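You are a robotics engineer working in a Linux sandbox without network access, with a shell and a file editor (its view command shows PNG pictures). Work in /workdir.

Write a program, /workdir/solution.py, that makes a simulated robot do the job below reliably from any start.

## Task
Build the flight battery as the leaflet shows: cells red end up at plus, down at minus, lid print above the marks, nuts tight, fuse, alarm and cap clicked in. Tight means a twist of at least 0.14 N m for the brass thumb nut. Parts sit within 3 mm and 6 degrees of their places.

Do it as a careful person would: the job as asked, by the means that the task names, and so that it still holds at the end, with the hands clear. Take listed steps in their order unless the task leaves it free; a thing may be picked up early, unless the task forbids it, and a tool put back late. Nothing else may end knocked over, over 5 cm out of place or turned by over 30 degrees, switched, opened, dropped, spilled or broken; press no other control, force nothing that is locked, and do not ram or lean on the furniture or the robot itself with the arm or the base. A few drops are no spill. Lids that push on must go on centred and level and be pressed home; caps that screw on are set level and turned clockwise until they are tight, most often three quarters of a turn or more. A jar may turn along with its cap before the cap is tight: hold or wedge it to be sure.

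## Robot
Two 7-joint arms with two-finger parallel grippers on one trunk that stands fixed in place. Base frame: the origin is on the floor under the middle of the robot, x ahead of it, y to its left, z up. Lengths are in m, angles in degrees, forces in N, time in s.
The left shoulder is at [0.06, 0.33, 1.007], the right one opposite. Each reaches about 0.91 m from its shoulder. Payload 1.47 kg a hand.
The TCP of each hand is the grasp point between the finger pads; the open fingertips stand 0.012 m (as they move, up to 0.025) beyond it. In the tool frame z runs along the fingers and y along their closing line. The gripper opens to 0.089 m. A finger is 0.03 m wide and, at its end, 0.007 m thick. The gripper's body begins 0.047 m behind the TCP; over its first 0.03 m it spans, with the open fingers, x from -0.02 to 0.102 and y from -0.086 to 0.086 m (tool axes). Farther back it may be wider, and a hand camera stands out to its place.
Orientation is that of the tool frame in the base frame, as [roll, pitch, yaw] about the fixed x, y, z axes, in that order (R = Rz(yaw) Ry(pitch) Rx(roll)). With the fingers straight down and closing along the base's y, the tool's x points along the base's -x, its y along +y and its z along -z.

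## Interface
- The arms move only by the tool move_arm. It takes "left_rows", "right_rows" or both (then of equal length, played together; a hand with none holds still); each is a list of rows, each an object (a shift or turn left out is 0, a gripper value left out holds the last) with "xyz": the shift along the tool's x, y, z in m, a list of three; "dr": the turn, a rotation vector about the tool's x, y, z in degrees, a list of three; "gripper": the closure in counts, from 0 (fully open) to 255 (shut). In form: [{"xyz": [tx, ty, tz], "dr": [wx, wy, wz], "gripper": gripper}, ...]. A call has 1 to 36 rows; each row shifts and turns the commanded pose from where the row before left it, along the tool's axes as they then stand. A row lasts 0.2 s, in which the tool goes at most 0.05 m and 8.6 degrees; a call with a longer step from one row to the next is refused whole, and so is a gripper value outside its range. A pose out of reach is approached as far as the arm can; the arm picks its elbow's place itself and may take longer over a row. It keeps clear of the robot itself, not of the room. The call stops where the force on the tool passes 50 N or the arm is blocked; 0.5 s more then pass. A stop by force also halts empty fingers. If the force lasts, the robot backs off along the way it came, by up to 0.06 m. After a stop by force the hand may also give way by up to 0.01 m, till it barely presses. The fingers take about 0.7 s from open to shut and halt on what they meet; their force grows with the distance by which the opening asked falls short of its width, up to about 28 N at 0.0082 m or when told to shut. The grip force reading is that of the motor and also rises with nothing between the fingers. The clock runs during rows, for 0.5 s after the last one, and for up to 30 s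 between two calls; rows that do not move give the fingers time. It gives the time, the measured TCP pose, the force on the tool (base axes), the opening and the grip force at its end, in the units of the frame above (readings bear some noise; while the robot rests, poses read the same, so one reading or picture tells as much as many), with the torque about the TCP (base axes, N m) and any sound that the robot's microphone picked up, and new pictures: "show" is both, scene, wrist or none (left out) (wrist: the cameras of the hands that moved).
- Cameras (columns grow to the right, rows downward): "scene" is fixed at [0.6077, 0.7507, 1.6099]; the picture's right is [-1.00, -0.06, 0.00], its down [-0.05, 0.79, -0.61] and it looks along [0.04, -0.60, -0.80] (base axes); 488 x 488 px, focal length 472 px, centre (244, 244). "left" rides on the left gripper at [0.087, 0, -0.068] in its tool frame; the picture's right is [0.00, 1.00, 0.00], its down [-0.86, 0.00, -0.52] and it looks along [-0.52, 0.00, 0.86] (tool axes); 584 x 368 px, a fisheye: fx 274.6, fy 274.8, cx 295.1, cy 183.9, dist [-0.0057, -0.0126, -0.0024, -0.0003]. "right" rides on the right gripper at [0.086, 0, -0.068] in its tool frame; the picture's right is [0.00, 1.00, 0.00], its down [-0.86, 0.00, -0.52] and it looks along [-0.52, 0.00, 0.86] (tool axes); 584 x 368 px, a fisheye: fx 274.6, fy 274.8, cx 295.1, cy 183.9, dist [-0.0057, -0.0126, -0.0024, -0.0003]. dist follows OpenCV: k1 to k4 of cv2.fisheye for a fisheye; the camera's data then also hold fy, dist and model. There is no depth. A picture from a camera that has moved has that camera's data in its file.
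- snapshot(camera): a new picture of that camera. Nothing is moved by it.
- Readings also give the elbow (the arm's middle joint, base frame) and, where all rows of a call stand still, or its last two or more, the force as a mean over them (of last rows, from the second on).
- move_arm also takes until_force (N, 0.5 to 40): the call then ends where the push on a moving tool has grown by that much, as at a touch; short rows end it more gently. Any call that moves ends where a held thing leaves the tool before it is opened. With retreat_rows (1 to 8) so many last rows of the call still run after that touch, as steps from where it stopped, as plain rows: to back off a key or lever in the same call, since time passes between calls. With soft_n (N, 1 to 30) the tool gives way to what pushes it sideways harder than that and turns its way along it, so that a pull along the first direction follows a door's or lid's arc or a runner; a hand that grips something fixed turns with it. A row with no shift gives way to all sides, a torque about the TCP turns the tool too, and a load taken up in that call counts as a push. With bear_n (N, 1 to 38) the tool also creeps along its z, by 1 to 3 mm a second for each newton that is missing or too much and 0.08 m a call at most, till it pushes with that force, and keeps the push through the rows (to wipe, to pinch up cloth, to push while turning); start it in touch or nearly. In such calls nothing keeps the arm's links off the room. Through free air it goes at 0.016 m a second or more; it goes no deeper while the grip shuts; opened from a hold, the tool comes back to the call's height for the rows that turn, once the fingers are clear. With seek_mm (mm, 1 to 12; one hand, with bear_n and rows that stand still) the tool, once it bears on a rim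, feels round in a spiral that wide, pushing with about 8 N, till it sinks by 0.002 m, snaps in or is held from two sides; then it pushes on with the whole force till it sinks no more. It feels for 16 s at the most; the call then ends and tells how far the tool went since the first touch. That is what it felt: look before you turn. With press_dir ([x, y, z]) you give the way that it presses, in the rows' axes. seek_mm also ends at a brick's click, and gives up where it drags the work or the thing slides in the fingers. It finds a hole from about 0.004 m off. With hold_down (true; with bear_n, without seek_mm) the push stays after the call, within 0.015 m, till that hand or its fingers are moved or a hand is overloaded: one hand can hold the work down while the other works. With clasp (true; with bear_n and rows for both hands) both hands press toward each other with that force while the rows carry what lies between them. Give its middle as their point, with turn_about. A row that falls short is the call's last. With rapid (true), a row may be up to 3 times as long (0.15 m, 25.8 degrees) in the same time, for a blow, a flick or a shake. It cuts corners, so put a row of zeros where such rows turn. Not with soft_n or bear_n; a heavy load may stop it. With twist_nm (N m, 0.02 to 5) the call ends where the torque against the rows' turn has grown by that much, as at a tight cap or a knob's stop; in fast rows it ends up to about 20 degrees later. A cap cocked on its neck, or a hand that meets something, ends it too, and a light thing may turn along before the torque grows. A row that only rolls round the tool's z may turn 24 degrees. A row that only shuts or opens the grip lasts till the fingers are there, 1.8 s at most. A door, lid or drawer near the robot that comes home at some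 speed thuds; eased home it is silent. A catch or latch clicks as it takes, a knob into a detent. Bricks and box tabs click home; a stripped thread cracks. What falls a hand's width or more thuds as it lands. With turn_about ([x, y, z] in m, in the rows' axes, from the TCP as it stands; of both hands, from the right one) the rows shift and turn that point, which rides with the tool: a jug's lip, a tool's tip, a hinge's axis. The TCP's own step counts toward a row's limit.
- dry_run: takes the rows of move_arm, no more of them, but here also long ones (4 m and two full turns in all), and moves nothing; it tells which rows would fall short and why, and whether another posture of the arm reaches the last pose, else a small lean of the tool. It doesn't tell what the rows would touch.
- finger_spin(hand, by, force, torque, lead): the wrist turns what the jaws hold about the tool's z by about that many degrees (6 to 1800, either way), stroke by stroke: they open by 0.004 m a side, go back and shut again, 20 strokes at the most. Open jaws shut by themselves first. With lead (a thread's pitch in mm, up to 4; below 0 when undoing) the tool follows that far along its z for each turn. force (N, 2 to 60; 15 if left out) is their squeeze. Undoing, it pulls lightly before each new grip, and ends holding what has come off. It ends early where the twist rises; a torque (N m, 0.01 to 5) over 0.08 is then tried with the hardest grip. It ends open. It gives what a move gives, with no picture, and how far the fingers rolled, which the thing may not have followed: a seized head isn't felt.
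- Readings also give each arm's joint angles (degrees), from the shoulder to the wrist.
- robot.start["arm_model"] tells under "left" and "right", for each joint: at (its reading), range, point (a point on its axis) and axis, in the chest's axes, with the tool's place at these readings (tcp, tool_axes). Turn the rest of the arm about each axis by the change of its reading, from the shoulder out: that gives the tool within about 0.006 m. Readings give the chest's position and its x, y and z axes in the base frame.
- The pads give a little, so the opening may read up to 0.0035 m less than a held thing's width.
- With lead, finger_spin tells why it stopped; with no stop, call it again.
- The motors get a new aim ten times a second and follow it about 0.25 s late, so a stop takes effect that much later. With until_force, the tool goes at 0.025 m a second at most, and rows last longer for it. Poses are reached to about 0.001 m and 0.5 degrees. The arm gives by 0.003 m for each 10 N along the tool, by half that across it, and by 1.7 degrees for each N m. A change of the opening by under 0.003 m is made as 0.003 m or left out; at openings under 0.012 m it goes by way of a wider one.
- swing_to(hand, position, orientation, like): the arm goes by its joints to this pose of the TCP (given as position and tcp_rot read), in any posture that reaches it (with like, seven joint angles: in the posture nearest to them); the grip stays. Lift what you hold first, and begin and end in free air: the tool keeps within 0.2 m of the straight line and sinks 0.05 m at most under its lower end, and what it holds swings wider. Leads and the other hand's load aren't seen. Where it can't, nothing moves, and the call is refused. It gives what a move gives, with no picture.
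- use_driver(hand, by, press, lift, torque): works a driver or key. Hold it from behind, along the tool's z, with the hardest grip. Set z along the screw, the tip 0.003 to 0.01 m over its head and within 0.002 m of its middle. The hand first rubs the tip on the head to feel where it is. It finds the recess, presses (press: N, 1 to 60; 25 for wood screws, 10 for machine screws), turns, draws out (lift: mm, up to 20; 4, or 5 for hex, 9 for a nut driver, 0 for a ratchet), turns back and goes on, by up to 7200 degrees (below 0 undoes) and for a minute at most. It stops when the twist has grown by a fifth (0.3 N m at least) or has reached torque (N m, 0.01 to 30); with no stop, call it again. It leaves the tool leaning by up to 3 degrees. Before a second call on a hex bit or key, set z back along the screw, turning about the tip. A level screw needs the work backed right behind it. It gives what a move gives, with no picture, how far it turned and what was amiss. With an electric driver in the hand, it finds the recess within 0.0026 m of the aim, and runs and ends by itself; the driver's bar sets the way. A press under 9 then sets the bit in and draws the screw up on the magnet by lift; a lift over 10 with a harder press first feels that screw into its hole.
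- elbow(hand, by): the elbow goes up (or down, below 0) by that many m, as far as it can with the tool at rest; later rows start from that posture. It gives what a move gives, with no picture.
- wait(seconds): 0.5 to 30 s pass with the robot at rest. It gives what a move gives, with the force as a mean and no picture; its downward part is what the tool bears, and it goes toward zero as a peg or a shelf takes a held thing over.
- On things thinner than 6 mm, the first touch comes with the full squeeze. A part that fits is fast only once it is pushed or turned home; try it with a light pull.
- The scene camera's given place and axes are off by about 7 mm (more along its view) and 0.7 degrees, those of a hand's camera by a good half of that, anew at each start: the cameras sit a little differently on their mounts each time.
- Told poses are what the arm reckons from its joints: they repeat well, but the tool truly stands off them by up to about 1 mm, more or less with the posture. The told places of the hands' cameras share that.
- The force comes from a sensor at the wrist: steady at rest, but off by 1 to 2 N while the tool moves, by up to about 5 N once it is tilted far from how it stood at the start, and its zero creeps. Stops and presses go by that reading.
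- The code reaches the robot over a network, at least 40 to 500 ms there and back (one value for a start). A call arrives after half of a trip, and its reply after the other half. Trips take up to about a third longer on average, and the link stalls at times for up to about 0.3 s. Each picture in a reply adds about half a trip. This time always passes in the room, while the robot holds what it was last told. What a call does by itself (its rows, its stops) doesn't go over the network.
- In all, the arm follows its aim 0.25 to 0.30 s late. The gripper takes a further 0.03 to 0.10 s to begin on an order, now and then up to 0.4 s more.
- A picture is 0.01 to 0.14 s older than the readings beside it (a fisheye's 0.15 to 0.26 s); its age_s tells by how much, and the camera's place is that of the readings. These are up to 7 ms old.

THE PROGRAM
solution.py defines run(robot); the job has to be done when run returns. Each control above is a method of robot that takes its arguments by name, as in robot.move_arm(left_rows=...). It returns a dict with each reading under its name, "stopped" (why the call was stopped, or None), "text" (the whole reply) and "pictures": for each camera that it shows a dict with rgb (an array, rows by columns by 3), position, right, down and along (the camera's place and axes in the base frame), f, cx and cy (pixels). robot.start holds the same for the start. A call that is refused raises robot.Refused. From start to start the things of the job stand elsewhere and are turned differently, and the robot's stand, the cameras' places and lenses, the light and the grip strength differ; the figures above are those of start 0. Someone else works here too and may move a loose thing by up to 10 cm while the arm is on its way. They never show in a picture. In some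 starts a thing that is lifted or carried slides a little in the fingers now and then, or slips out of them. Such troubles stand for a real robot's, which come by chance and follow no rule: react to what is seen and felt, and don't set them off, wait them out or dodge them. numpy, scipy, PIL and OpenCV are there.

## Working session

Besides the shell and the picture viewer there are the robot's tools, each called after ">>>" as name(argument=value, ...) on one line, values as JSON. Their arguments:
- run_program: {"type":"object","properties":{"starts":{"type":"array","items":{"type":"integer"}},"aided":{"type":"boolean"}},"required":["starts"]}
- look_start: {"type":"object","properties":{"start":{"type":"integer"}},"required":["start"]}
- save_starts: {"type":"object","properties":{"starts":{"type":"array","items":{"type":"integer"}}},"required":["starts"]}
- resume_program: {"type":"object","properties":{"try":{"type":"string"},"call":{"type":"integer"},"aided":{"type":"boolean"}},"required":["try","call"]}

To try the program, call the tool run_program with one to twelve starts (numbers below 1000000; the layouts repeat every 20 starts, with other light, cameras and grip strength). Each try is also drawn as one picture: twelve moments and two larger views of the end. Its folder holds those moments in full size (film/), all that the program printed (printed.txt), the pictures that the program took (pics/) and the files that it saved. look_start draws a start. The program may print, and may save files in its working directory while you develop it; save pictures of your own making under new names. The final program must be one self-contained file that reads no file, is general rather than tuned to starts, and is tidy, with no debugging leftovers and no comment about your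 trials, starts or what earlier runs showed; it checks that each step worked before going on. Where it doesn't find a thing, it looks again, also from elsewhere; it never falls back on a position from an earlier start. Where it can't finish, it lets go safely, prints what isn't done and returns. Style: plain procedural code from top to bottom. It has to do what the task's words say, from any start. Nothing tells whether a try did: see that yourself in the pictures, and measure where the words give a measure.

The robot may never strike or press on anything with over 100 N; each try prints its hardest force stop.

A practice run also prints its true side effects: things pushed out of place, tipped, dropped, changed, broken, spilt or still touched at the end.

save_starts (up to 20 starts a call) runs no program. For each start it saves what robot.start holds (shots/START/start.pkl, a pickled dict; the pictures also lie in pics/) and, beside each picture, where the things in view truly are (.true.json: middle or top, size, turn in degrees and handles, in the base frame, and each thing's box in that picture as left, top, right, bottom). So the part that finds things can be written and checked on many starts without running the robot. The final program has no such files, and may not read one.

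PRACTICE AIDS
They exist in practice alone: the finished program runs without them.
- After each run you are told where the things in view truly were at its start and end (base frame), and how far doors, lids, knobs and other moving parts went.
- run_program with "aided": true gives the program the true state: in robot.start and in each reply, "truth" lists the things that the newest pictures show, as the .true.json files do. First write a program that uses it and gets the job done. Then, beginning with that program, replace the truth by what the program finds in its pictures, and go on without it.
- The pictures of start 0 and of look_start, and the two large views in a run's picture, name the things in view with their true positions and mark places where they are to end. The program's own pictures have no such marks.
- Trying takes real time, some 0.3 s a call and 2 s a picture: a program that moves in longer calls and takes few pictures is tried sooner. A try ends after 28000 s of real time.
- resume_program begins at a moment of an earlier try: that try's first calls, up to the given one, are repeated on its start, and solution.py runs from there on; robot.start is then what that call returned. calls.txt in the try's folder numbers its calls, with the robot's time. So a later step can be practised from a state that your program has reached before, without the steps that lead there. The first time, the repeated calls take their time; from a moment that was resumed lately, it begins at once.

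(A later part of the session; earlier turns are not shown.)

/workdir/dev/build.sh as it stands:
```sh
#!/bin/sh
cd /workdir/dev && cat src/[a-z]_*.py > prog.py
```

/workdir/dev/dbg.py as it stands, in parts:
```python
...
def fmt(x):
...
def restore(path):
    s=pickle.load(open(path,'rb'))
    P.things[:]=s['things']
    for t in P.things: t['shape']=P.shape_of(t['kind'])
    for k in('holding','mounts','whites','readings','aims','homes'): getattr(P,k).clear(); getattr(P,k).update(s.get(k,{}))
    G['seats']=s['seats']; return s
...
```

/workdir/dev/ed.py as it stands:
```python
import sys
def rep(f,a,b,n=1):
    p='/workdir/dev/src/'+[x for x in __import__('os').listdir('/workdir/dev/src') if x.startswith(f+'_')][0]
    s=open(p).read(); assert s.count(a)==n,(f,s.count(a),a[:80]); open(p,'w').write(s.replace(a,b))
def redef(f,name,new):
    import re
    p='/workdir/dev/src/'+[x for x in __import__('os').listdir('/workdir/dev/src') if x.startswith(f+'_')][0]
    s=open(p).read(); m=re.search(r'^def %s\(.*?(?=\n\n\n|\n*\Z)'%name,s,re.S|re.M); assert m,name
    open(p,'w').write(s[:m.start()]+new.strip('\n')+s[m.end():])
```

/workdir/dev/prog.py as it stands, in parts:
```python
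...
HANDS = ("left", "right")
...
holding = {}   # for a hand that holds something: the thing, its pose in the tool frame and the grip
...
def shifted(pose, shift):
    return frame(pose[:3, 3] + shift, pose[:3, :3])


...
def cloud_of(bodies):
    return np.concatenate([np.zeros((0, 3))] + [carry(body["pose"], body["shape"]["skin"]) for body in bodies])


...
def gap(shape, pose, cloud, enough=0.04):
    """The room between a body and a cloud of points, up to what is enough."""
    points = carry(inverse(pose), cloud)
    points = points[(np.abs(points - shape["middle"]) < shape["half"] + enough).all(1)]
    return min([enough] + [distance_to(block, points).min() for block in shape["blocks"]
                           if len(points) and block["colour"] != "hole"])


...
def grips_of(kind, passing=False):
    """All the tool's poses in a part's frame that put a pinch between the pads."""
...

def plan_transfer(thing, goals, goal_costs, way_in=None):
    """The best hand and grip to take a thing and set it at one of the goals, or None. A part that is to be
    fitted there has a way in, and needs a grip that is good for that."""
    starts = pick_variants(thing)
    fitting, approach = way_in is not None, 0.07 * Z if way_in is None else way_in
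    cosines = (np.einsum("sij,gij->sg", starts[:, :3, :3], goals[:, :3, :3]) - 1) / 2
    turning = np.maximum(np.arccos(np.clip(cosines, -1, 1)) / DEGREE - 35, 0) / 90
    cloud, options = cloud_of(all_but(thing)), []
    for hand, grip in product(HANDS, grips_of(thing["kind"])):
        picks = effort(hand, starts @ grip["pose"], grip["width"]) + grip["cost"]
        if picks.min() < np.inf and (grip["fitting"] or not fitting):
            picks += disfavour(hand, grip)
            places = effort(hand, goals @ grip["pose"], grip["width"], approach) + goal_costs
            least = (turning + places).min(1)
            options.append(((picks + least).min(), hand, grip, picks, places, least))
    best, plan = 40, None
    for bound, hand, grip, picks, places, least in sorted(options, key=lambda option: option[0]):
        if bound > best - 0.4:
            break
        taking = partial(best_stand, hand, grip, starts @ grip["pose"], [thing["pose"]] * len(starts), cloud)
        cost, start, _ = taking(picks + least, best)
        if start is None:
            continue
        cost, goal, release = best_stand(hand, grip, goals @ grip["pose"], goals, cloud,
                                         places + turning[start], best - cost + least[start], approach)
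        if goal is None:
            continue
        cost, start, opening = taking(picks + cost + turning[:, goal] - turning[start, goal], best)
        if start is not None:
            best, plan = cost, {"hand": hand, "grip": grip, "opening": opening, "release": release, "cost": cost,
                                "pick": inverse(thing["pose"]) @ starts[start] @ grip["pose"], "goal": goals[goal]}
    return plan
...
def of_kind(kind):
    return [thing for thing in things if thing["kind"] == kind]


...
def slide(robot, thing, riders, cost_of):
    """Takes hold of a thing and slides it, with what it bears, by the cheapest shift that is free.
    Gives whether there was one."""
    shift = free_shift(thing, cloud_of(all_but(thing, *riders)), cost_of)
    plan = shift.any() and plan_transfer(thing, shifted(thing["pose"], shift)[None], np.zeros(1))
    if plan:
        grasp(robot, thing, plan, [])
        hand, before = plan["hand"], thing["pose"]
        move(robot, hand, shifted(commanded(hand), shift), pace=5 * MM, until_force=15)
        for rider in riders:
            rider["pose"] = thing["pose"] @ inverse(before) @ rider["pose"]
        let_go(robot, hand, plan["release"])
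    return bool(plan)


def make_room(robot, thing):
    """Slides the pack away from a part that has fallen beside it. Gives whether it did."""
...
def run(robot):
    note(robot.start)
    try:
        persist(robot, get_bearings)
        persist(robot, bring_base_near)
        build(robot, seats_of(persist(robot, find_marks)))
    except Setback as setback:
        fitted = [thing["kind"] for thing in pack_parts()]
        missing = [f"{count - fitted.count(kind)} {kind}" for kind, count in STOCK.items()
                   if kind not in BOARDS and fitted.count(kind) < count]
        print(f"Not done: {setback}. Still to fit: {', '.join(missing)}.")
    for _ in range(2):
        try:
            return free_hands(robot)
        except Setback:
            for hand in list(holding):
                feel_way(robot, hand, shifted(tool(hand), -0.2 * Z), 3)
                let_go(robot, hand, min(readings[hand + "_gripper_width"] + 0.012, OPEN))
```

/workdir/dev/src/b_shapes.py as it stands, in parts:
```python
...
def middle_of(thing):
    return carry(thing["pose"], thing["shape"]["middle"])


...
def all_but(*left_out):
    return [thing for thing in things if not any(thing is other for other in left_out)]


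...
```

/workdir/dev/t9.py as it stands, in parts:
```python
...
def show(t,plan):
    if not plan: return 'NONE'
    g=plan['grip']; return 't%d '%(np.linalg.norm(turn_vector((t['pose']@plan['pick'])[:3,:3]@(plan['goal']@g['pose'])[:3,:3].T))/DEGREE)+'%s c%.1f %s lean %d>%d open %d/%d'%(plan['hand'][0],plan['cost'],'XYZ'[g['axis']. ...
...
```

```bash
cd /workdir/dev; cat t38.py; cat dbg.py; cat res2.sh full.sh drop.sh drops.py; ls ../runs | tail -30
```

```text
from t9 import *
import dbg, prog as P
P.grasp=lambda robot,t,plan,v: print('  grasp',show(t,plan),plan['grip']['spot']*1000,'to',plan['goal'][:2,3].round(3)) or 1/0
def test(t):
    t0=time.time()
    try: print('  none',make_room(None,t))
    except ZeroDivisionError: pass
    print('  %.0fs'%(time.time()-t0))
for path,kind in (('032_start403/state1542.pkl','cap'),('031_start315/state0808.pkl','panel'),('031_start300/state0684.pkl','panel')):
    L=sorted(glob.glob('/workdir/runs/'+path[:13]+'state*')); f=min(L,key=lambda x:abs(int(x[-8:-4])-int(path[-8:-4]))); s=dbg.restore(f); holding.clear()
    t=min([t for t in of_kind(kind) if 'fitted' not in t],key=lambda t:abs(middle_of(t)[1])); print(f[-26:],s['name'],dbg.fmt(t),of_kind('base')[0]['pose'][:2,3]); test(t)
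# development wrapper: tracing, saved pictures with the model's state, checkpoints for resume_program
import os; os.environ['OMP_NUM_THREADS']=os.environ['OPENBLAS_NUM_THREADS']='1'
import sys,pickle,time,shutil,traceback,json,resource
import numpy as np, cv2
cv2.setNumThreads(1)
import prog as P
np.set_printoptions(precision=2,suppress=True,linewidth=200)
G={'calls':0,'depth':0,'view':0,'meas':0,'seats':None}
def log(*a):
    G['f'].write('%4d %4.0f '%(G['calls'],P.readings.get('time',0))+' '*G['depth']+' '.join(str(x) for x in a)+'\n'); G['f'].flush()
def fmt(x):
    if isinstance(x,dict):
        if 'shape' in x and 'pose' in x:
            R=x['pose'][:3,:3]; return '%s%s up%s yaw%.1f'%(x['kind'],np.round(P.middle_of(x)*1000,1),np.round(R[2],2),np.degrees(np.arctan2(R[1,0],R[0,0])))+(' m%.2f f%.2f'%(x['match'],x['fit']) if 'match' in x else '')
        if 'grip' in x: g=x['grip']; return 'plan(%s c%.1f %s place lean %d open %d/%d)'%(x['hand'],x['cost'],'XYZ'[g['axis'].argmax()],P.angle_between(-(x['goal']@g['pose'])[:3,2],P.Z),x['opening']*1000,x['release']*1000)
        if 'host' in x: return 'seat(%s %s)'%(x['kind'],np.round(x['pose'][:3,3]*1000))
        return '{}'
    if isinstance(x,np.ndarray):
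        if x.shape==(4,4): return 'P%s z%s x%s'%(np.round(x[:3,3]*1000,1),np.round(x[:3,2],2),np.round(x[:3,0],2))
        return str(x.tolist() if x.size<7 and x.dtype==int else np.round(x,4).tolist()) if x.size<7 else 'arr'
    if isinstance(x,(list,tuple)): return '['+','.join(fmt(y) for y in x[:7])+']'
    if isinstance(x,(float,np.floating)): return '%.4f'%x
    if isinstance(x,(str,bool,int,np.bool_)) or x is None: return str(x)
    return ''
class Robot:
    def __init__(s,r): s.r=r; s.Refused=r.Refused; s.start=r.start
    def __getattr__(s,n):
        def call(**kw):
            G['calls']+=1
            try: r=getattr(s.r,n)(**kw)
            except s.r.Refused as e:
                G['calls']-=1; log('REFUSED',n,str(e)[:30],P.joints(kw['hand']).round() if 'like' in kw else '',np.round(kw.get('like',0))); raise
            if n=='swing_to': open('swings.txt','a').write('%s %s %s %s\n'%(kw['hand'] in P.holding,P.joints(kw['hand']).round(),np.round(kw['like']),np.round(r[kw['hand']+'_joint angles'])))
            if n!='snapshot':
                h=kw.get('hand') or ('left' if 'left_rows' in kw else 'right')
                extra=[l for l in r['text'].split('\n') if l and not l.startswith(('left_','right_','chest','time')) and 'joints allow' not in l]
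                if r['stopped'] or extra or abs(r[h+'_contact_force'][2])>5 or 'until_force' in kw or 'bear_n' in kw or n=='finger_spin' or 'gripper' in (kw.get(h+'_rows') or [{}])[0]:
                    log('.',n,h,np.round(np.array(r[h+'_position'])*1000,1),'F',r[h+'_contact_force'],'T',r[h+'_wrist_torque'],'w%.1f'%(r[h+'_gripper_width']*1000),(r['stopped'] or '').replace('the force on the tool changed by as much as was asked; the commanded pose now lies on the row\'s line, as far along as the tool got','TOUCH'),' | '.join(extra).replace(r['stopped'] or '@','')[:500])
            return r
        return call
def strip(t): return {k:v for k,v in t.items() if k!='shape'}
def trace(name,enter=True):
    f=getattr(P,name)
    def g(*a,**k):
        s='%s(%s)'%(name,' '.join(x for x in (fmt(x) for x in a) if x and x not in('{}',) and not x.startswith('[{}')))
        if name in CHECK: checkpoint(name,a)
        if enter: log('>',s)
        G['depth']+=1; t0=time.process_time()
        try: r=f(*a,**k)
        except P.Setback as e:
            if not hasattr(e,'seen'): e.seen=1; log('SETBACK',name,e)
            raise
        finally: G['depth']-=1
        log('<',name if enter else s,'=',fmt(r),'%.0fs'%(time.process_time()-t0) if time.process_time()-t0>2 else '')
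        return r
    setattr(P,name,g)
CHECK=('advance','free_hands','insert','bring_base_near','find_marks','tighten_nuts','make_fast')
def checkpoint(name,a):
    shapes=[t.pop('shape') for t in P.things]
    try: pickle.dump({'things':P.things,'holding':P.holding,'mounts':P.mounts,'whites':P.whites,'readings':P.readings,'aims':P.aims,'homes':P.homes,'sounds':P.sounds,'seats':G['seats'],'name':name,'args':a[1:]},open('state%04d.pkl'%G['calls'],'wb'))
    finally:
        for t,s in zip(P.things,shapes): t['shape']=s
def restore(path):
    s=pickle.load(open(path,'rb'))
    P.things[:]=s['things']
    for t in P.things: t['shape']=P.shape_of(t['kind'])
    for k in('holding','mounts','whites','readings','aims','homes'): getattr(P,k).clear(); getattr(P,k).update(s.get(k,{}))
    G['seats']=s['seats']; return s
def patch():
    pictures,measure,build=P.pictures,P.measure,P.build
    def pics(robot,*hands):
        views=pictures(robot,*hands)
        for v in views:
            G['view']+=1; v['id']=G['view']
            pickle.dump({**{k:x for k,x in v.items() if k not in('rgb','hands')},'png':cv2.imencode('.png',v['rgb'])[1],'hands':[(h['pose'],P.readings[n+'_gripper_width']) for h,n in zip(v['hands'],(v['hand'],P.OTHER[v['hand']]))],'things':[(t['kind'],t['pose']) for t in P.things]},open('view%03d.pkl'%v['id'],'wb'))
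        log('views',[(v['id'],v['hand'][0]) for v in views]); return views
    def meas(groups,views,*a,**k):
        caller=sys._getframe(1).f_code.co_name
        if caller in('sharpened',): return measure(groups,views,*a,**k)
        targets=[g[0] for g in groups]
        before=[t['pose'] for t in targets]; r=measure(groups,views,*a,**k); G['meas']+=1
        pickle.dump({'views':[v['id'] for v in views],'targets':[(t['kind'],b,t['pose']) for t,b in zip(targets,before)],'things':[(t['kind'],t['pose']) for t in P.all_but(*targets)],'args':a,'refined':[v['refined'] for v in views],'riders':[[t['kind'] for t in g[1:]] for g in groups]},open('meas%03d.pkl'%G['meas'],'wb'))
        log('measure#%d'%G['meas'],caller,'; '.join('%s %d/%d d%s r%s'%(t['kind'],*f,(P.middle_of(t)-P.carry(b,t['shape']['middle']))*1000,np.degrees(P.turn_vector(t['pose'][:3,:3]@b[:3,:3].T)).round(1)) for t,b,f in zip(targets,before,r)))
        return r
    def bld(robot,seats): G['seats']=seats; return build(robot,seats)
    P.pictures,P.measure,P.build=pics,meas,bld
    for n in open('/workdir/dev/trace.txt').read().split():
        if hasattr(P,n.lstrip('-')): trace(n.lstrip('-'),not n.startswith('-'))
    travel=P.travel
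    def trav(robot,hand,goal,*a):
        r=travel(robot,hand,goal,*a)
        if not r: log('travel FAILED',hand,fmt(goal))
        return r
    P.travel=trav
def run(robot,hook=None):
    G['f']=open('log.txt','w'); shutil.copy('/workdir/dev/prog.py','prog_used.py'); patch(); r=Robot(robot); t0=time.time()
    try:
        if hook: hook(r)
        else: P.run(r)
    except SystemExit: log('exit')
    except Exception: log(traceback.format_exc()); print(traceback.format_exc()[-600:])
    log('END real %.0f cpu %.0f mem %d'%(time.time()-t0,time.process_time(),resource.getrusage(resource.RUSAGE_SELF).ru_maxrss/1000))
def resume(path,fix=None):
    def hook(r):
        s=restore(path); G['calls']=int(path[-8:-4]); P.note({k:v for k,v in r.start.items() if k!='arm_model'})
        if fix and fix(r,s): return
        if s['name'] in('bring_base_near','find_marks'):
            if s['name']=='bring_base_near': P.persist(r,P.bring_base_near)
            G['seats']=P.seats_of(P.persist(r,P.find_marks))
        elif s['name']=='insert':
            t=P.holding[s['args'][0]['hand']]['thing']; P.insert(r,*s['args']); P.make_fast(r,t,s['args'][1])
        elif s['name']=='free_hands': P.free_hands(r); P.take_stock(r,0)
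        elif s['name']=='tighten_nuts': P.persist(r,P.tighten_nuts)
        P.build(r,G['seats']); P.free_hands(r)
    return hook
#!/bin/bash
# res2.sh run_dir call kind : resume there and stop once that kind is all fitted
cat > /workdir/solution.py <<EOT
import sys; sys.path.insert(0,'/workdir/dev')
import dbg, prog as P
def fix(r,s):
    if s['name']=='free_hands': P.free_hands(r)
    P.take_stock(r,0)
    for place in s['seats']:
        if place['kind']=='$3' and not any(t.get('fitted') is place for t in P.things): P.persist(r,P.advance,place)
    return True
def run(robot): dbg.run(robot,dbg.resume('/workdir/runs/$1/state$(printf %04d $2).pkl',fix))
EOT
#!/bin/bash
cd /workdir/dev; ./build.sh
cat > /workdir/solution.py <<EOT
import sys; sys.path.insert(0,'/workdir/dev')
import dbg
def run(robot): dbg.run(robot)
EOT
#!/bin/bash
cd /workdir/dev; ./build.sh
cat > /workdir/solution.py <<EOT
import sys; sys.path.insert(0,'/workdir/dev')
import drops
def run(robot): drops.run(robot$1)
EOT
# stress harness: opens the fingers at random moments of a carry
import dbg, prog as P, numpy as np
def run(robot,count=4,kinds=('cell','cell','grid','grid','link','panel','panel','lid','lid','nut','fuse','alarm','cap','base')):
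    rng=np.random.default_rng(int(abs(np.sum(robot.start['pictures']['left']['rgb'][::7,::7].astype(int)))))
    todo=list(rng.choice(kinds,count,replace=False)); state={'hold':None}
    class R:
        Refused=robot.Refused; start=robot.start
        def __getattr__(s,n):
            def call(**kw):
                r=getattr(robot,n)(**kw)
                if n in('move_arm','swing_to') and len(P.holding)==1:
                    (h,hold),=P.holding.items(); k=hold['thing']['kind']
                    if state['hold'] is not hold: state.update(hold=hold,at=r['time']+rng.uniform(0,11),skip=k=='cell' and rng.random()<0.5)
                    if k in todo and state['at']<r['time']<state['at']+8 and 'gripper' not in str(kw) and not state['skip']:
                        todo.remove(k); cnt=lambda w:round(np.interp(-w*1000,(-88.8,-66.8,-44,-22.1,-12,0),(0,64,128,192,220,255)))
                        dbg.log('DROP',dbg.fmt({**hold['thing'],'pose':P.frame(r[h+'_position'],P.Rotation.from_euler('xyz',r[h+'_tcp_rot'],degrees=True).as_matrix())@hold['pose']}))
                        robot.move_arm(**{h+'_rows':[{'gripper':cnt(hold['grip']['width']+0.005)}]})
                        r=robot.move_arm(**{h+'_rows':[{'gripper':cnt(P.squeeze_of(hold['grip']))}]}); dbg.G['calls']+=2
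                return r
            return call
    dbg.run(R())
025_start248
025_start253
025_start256
025_start257
026_start218
027_start218
028_start218
029_start221
030_start266
030_start277
031_start300
031_start302
031_start303
031_start304
031_start307
031_start309
031_start310
031_start311
031_start314
031_start315
032_start400
032_start401
032_start402
032_start403
032_start404
032_start405
032_start406
032_start407
032_start408
032_start412
```

```bash
cd /workdir/dev; ./build.sh; cat > t39.py <<'EOF'
from t9 import *
import dbg, prog as P
L=sorted(glob.glob('/workdir/runs/031_start315/state*')); f=min(L,key=lambda x:abs(int(x[-8:-4])-808)); s=dbg.restore(f); holding.clear()
t=min([t for t in of_kind('panel') if 'fitted' not in t],key=lambda t:abs(middle_of(t)[1])); print(f[-26:],s['name'],dbg.fmt(t))
base,=of_kind('base'); print(dbg.fmt(base))
skin=cloud_of([t]); print('gap',gap(base['shape'],base['pose'],skin,0.1),'low',skin[:,2].min())
for o in things: print(dbg.fmt(o),'fitted' in o)
fs=P.free_shift
def f2(*a):
    r=fs(*a); print('shift',r); return r
P.free_shift=f2
P.grasp=lambda robot,t,plan,v: print('  grasp',show(t,plan),plan['grip']['spot']*1000,'to',plan['goal'][:2,3].round(3)) or 1/0
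print(make_room(None,t))
EOF
python3 t39.py
```

```text
031_start315/state0808.pkl advance panel[614.   29.7 784.4] up[-0.    0.16  0.99] yaw-89.8 m0.74 f0.82
base[589.7  31.2 799.3] up[0. 0. 1.] yaw90.1 m0.79 f0.81
gap 0.00013046632129109476 low 0.7400583529311165
tray[ 679.7 -350.4  747.1] up[ 0. -0.  1.] yaw-90.1 m0.65 f0.82 False
rack[628.4 291.4 748.9] up[-0.  0.  1.] yaw-75.5 m0.69 f0.61 False
lid[ 795.3 -350.4  758.6] up[-0.    0.02  1.  ] yaw-90.1 m0.86 f0.88 False
panel[671.8 302.3 792.6] up[ 0.   -0.04 -1.  ] yaw-75.6 m0.81 f0.77 False
fuse[ 658.  -367.9  751.1] up[-0.03  1.    0.01] yaw-170.7 m0.77 f0.92 False
cap[ 599.7 -322.4  753.1] up[0.01 1.   0.08] yaw151.1 m0.78 f0.78 False
nut[ 591.6 -112.1  744.6] up[ 0.02 -0.03  1.  ] yaw132.2 m0.66 f0.94 False
nut[ 560.  -390.3  754. ] up[0.   0.02 1.  ] yaw-144.4 m0.85 f0.63 False
alarm[ 713.9 -249.1  753.2] up[0.03 0.98 0.2 ] yaw-5.8 m0.43 f0.69 False
base[589.7  31.2 799.3] up[0. 0. 1.] yaw90.1 m0.79 f0.81 True
cell[590.3 -31.6 781. ] up[-0.  0.  1.] yaw90.2 m0.69 f0.84 True
cell[590.2  -6.6 781. ] up[ 0.  0. -1.] yaw-89.8 m0.57 f0.75 True
cell[590.1  18.4 781. ] up[-0.  0.  1.] yaw90.2 m0.78 f0.88 True
cell[590.1  43.4 781. ] up[ 0.  0. -1.] yaw-89.8 m0.72 f0.77 True
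cell[590.   68.4 781. ] up[-0.  0.  1.] yaw90.2 m0.83 f0.80 True
cell[589.9  93.4 781. ] up[ 0.  0. -1.] yaw-89.8 m0.74 f0.79 True
grid[589.7  31.2 823. ] up[0. 0. 1.] yaw90.1 m0.67 f0.73 True
link[590.3 -19.1 824. ] up[-0.  0.  1.] yaw90.2 m0.71 f0.65 True
link[590.1  30.9 824. ] up[-0.  0.  1.] yaw90.2 m0.80 f0.86 True
link[589.9  80.9 824. ] up[-0.  0.  1.] yaw90.2 m0.82 f0.92 True
panel[614.   29.7 784.4] up[-0.    0.16  0.99] yaw-89.8 m0.74 f0.82 False
leaflet[991.6 -99.4 874.2] up[-0.5   0.    0.87] yaw3.4 False
shift [-0.04  0.    0.  ]
False
```

```bash
cd /workdir/dev; cat > /tmp/e1.py <<'EOF'
from ed import *
rep('e','''def plan_transfer(thing, goals, goal_costs, way_in=None):
    """The best hand and grip to take a thing and set it at one of the goals, or None. A part that is to be
    fitted there has a way in, and needs a grip that is good for that."""''','''def plan_transfer(thing, goals, goal_costs, way_in=None, riders=()):
    """The best hand and grip to take a thing, with its riders, and set it at one of the goals, or None. A part
    that is to be fitted there has a way in, and needs a grip that is good for that."""''')
rep('e','''    cloud, options = cloud_of(all_but(thing)), []
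    for hand, grip in product(HANDS, grips_of(thing["kind"])):''','''    cloud, staying, options = cloud_of(all_but(thing)), cloud_of(all_but(thing, *riders)), []
    for hand, grip in product(HANDS, grips_of(thing["kind"])):''')
rep('e','goals @ grip["pose"], goals, cloud,','goals @ grip["pose"], goals, staying,')
rep('f','plan_transfer(thing, shifted(thing["pose"], shift)[None], np.zeros(1))','plan_transfer(thing, shifted(thing["pose"], shift)[None], np.zeros(1), riders=riders)')
EOF
PYTHONPATH=. python3 /tmp/e1.py; ./build.sh; python3 t38.py; ./res2.sh 031_start315 808 panel; ls ../runs/031_start315/state* | tail -30 | xargs -n1 basename | tr '\n' ' '
```

```text
032_start403/state1537.pkl advance cap[671.5 -31.5 748.6] up[-0.35  0.94  0.02] yaw-110.9 m0.67 f0.71 [0.62 0.01]
  grasp t0 l c4.2 Y lean 29>29 open 8/8 [87.  0. 46.] to [0.54 0.01]
  4s
031_start315/state0808.pkl advance panel[614.   29.7 784.4] up[-0.    0.16  0.99] yaw-89.8 m0.74 f0.82 [0.59 0.03]
  grasp t0 l c4.2 Y lean 29>29 open 8/8 [87.  0. 46.] to [0.55 0.03]
  1s
031_start300/state0684.pkl advance panel[578.8  -2.8 784.8] up[-0.    0.26  0.97] yaw89.6 m0.85 f0.91 [0.61 0.  ]
  grasp t0 l c4.2 Y lean 30>30 open 8/8 [-87.   0.  46.] to [0.65 0.01]
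  1s
state0395.pkl state0418.pkl state0444.pkl state0471.pkl state0495.pkl state0519.pkl state0541.pkl state0569.pkl state0589.pkl state0614.pkl state0645.pkl state0662.pkl state0684.pkl state0694.pkl state0727.pkl state0740.pkl state0768.pkl state0780.pkl state0808.pkl state0821.pkl state0849.pkl state0862.pkl state0890.pkl state0903.pkl state0931.pkl state0944.pkl state0972.pkl state0984.pkl state1012.pkl state1024.pkl 
```

>>> resume_program(try="031_start315", call=808)

```text
start 315: the program ran to its end; ended at 2086 s after 226 calls; force stops 0; side effects: none; picture: runs/033_start315/film.png
truly, at the start (base frame, m): pack base middle [0.653, -0.015, 0.8], turned 170.0 degrees; blue cell middle [0.515, 0.333, 0.75], turned -72.0 degrees; blue cell middle [0.619, 0.255, 0.783], turned -75.0 degrees; blue cell middle [0.705, 0.289, 0.783], turned 99.0 degrees; blue cell middle [0.666, 0.33, 0.783], turned -75.0 degrees; blue cell middle [0.634, 0.197, 0.783], turned -75.0 degrees; blue cell middle [0.697, 0.213, 0.783], turned -75.0 degrees; side panel middle [0.769, 0.295, 0.793], turned -75.0 degrees; side panel middle [0.837, 0.312, 0.793], turned -75.0 degrees; cell grid middle [0.703, -0.429, 0.76], turned -88.0 degrees; copper link middle [0.733, -0.111, 0.748], turned -103.0 degrees; copper link middle [0.525, -0.294, 0.754], turned 17.0 degrees; copper link middle [0.708, -0.182, 0.748], turned 91.0 degrees; pack lid middle [0.795, -0.35, 0.758], turned -90.0 degrees; brass thumb nut middle [0.592, -0.112, 0.747], turned 57.0 degrees; brass thumb nut middle [0.56, -0.39, 0.755], turned 180.0 degrees
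truly, at the end (base frame, m): pack base middle [0.547, 0.028, 0.8], turned 90.0 degrees; side panel middle [0.531, 0.028, 0.791], turned -90.0 degrees; side panel middle [0.563, 0.029, 0.791], turned 90.0 degrees; cell grid middle [0.547, 0.028, 0.823], turned -90.0 degrees; copper link middle [0.546, 0.078, 0.824], turned -89.0 degrees; copper link middle [0.547, -0.022, 0.824], turned 90.0 degrees; copper link middle [0.547, 0.029, 0.824], turned 90.0 degrees; pack lid middle [0.795, -0.35, 0.758], turned -90.0 degrees; brass thumb nut middle [0.592, -0.112, 0.747], turned 57.0 degrees; brass thumb nut middle [0.56, -0.39, 0.755], turned 180.0 degrees; blade fuse middle [0.658, -0.367, 0.752], turned -171.0 degrees; voltage alarm middle [0.713, -0.248, 0.755], turned -4.0 degrees; dust cap middle [0.6, -0.322, 0.754], turned 150.0 degrees; cell rack middle [0.629, 0.291, 0.755], turned -76.0 degrees; fittings board middle [0.68, -0.35, 0.748], turned -90.0 degrees
```

```bash
cd /workdir/dev; cat k.sh; ./k.sh 033_start315 808 1100 | head -70
```

```text
#!/bin/bash
# k.sh RUN_START from to [width]: key events only
f=$(ls -d ../runs/${1/_/*start})/log.txt
awk -v a=$2 -v b=$3 '$1+0>=a && $1+0<=b' $f | grep "SETBACK\|DROP\|> pick\|> drag\|> hand_over\|> set_down\|< plan_hand\|< plan_stag\|< search\|travel FAILED\|heard\|> put_away\|> slide_rack\|Error" | sed -E 's/^ *([0-9]+) +[0-9]+ +/\1 /; s/ m[-0-9.]+ f[0-9.]+//g; s/(-?[0-9]+)\.[0-9]([] ])/\1\2/g; s/ +/ /g; s/plan_staging\(.*\) =/stage =/; s/plan_handover\(.*\) = \[?(None|plan).*/handover \1/; s/search\([a-z]+ \[[^=]*=/search/; s/ open [0-9/]+//; s/ F \[.*heard/ heard/' | cut -c1-${4:-130}
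ls: cannot access '../runs/033*startstart315': No such file or directory
awk: fatal: cannot open file `/log.txt' for reading: No such file or directory
```

View /workdir/runs/033_start315/film.png

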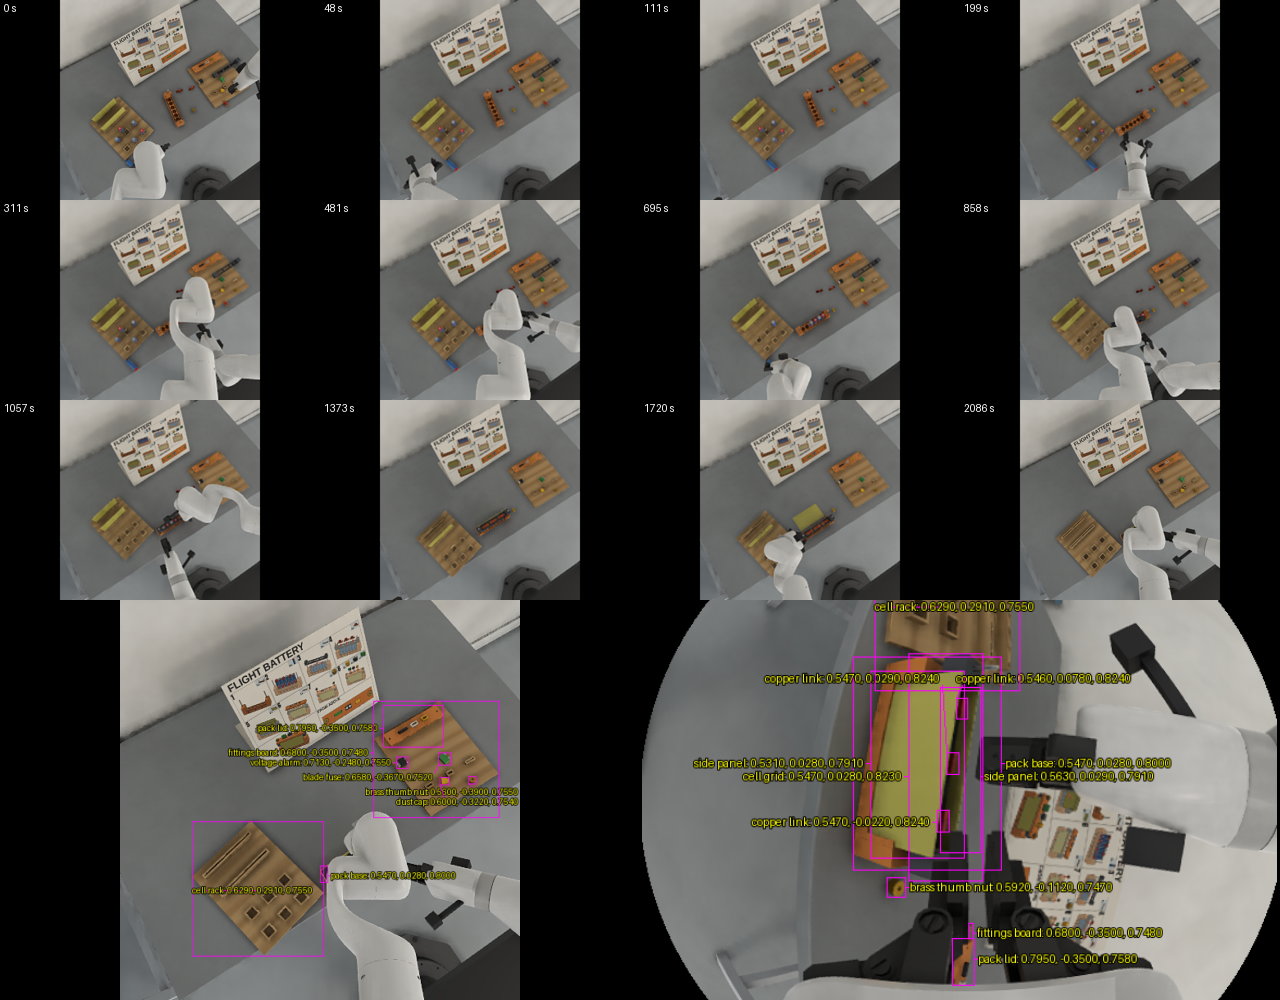

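```bash
cd /workdir/dev; ./k.sh 033_315 808 1100 | head -70; cat trace.txt
```

```text
845 < stage = None 7s
878 < handover None
901 < handover None
901 > drag(panel[634 31 741] up[-0. -1. 0.] yaw91.5)
915 < handover plan
915 > hand_over(panel[680 52 741] up[0. 1. 0.] yaw91 plan(left c0 Z place lean 0) plan(right c3 Y place lean 0 open 8/8) P[550. 27
915 > pick(panel[680 52 741] up[0. 1. 0.] yaw91 plan(left c0 Z place lean 0))
992 > pick(panel[671 302 792] up[-0. -0.03 1. ] yaw104 plan(left c0 Y place lean 0))
calibrate_camera take_stock -search inspect pick set_down insert advance free_hands put_away bring_base_near find_marks -plan_transfer -plan_staging -site_for watch align offer lower_in -misfit -height_over -follow_slide -sits let_go tighten_nuts spin make_fast press_home find_pack slide_rack press  hand_over drag tilt_in -plan_handover grasp check_plug -seen_to_sit make_room slide
```

```bash
cd /workdir/dev; cat > /tmp/e1.py <<'EOF'
from ed import *
rep('g','''print(f"Not done: {setback}. Still to fit: {', '.join(missing)}.")''','''print(f"Not done: {setback}. Still to fit: {', '.join(missing) or 'nothing'}.")''')
EOF
PYTHONPATH=. python3 /tmp/e1.py; ./full.sh; cp -r src src_033; df -h /workdir | tail -1; du -sh ../runs
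```

```text
/dev/vda        252G  9.0G   73G  12% /
7.5G	../runs
```

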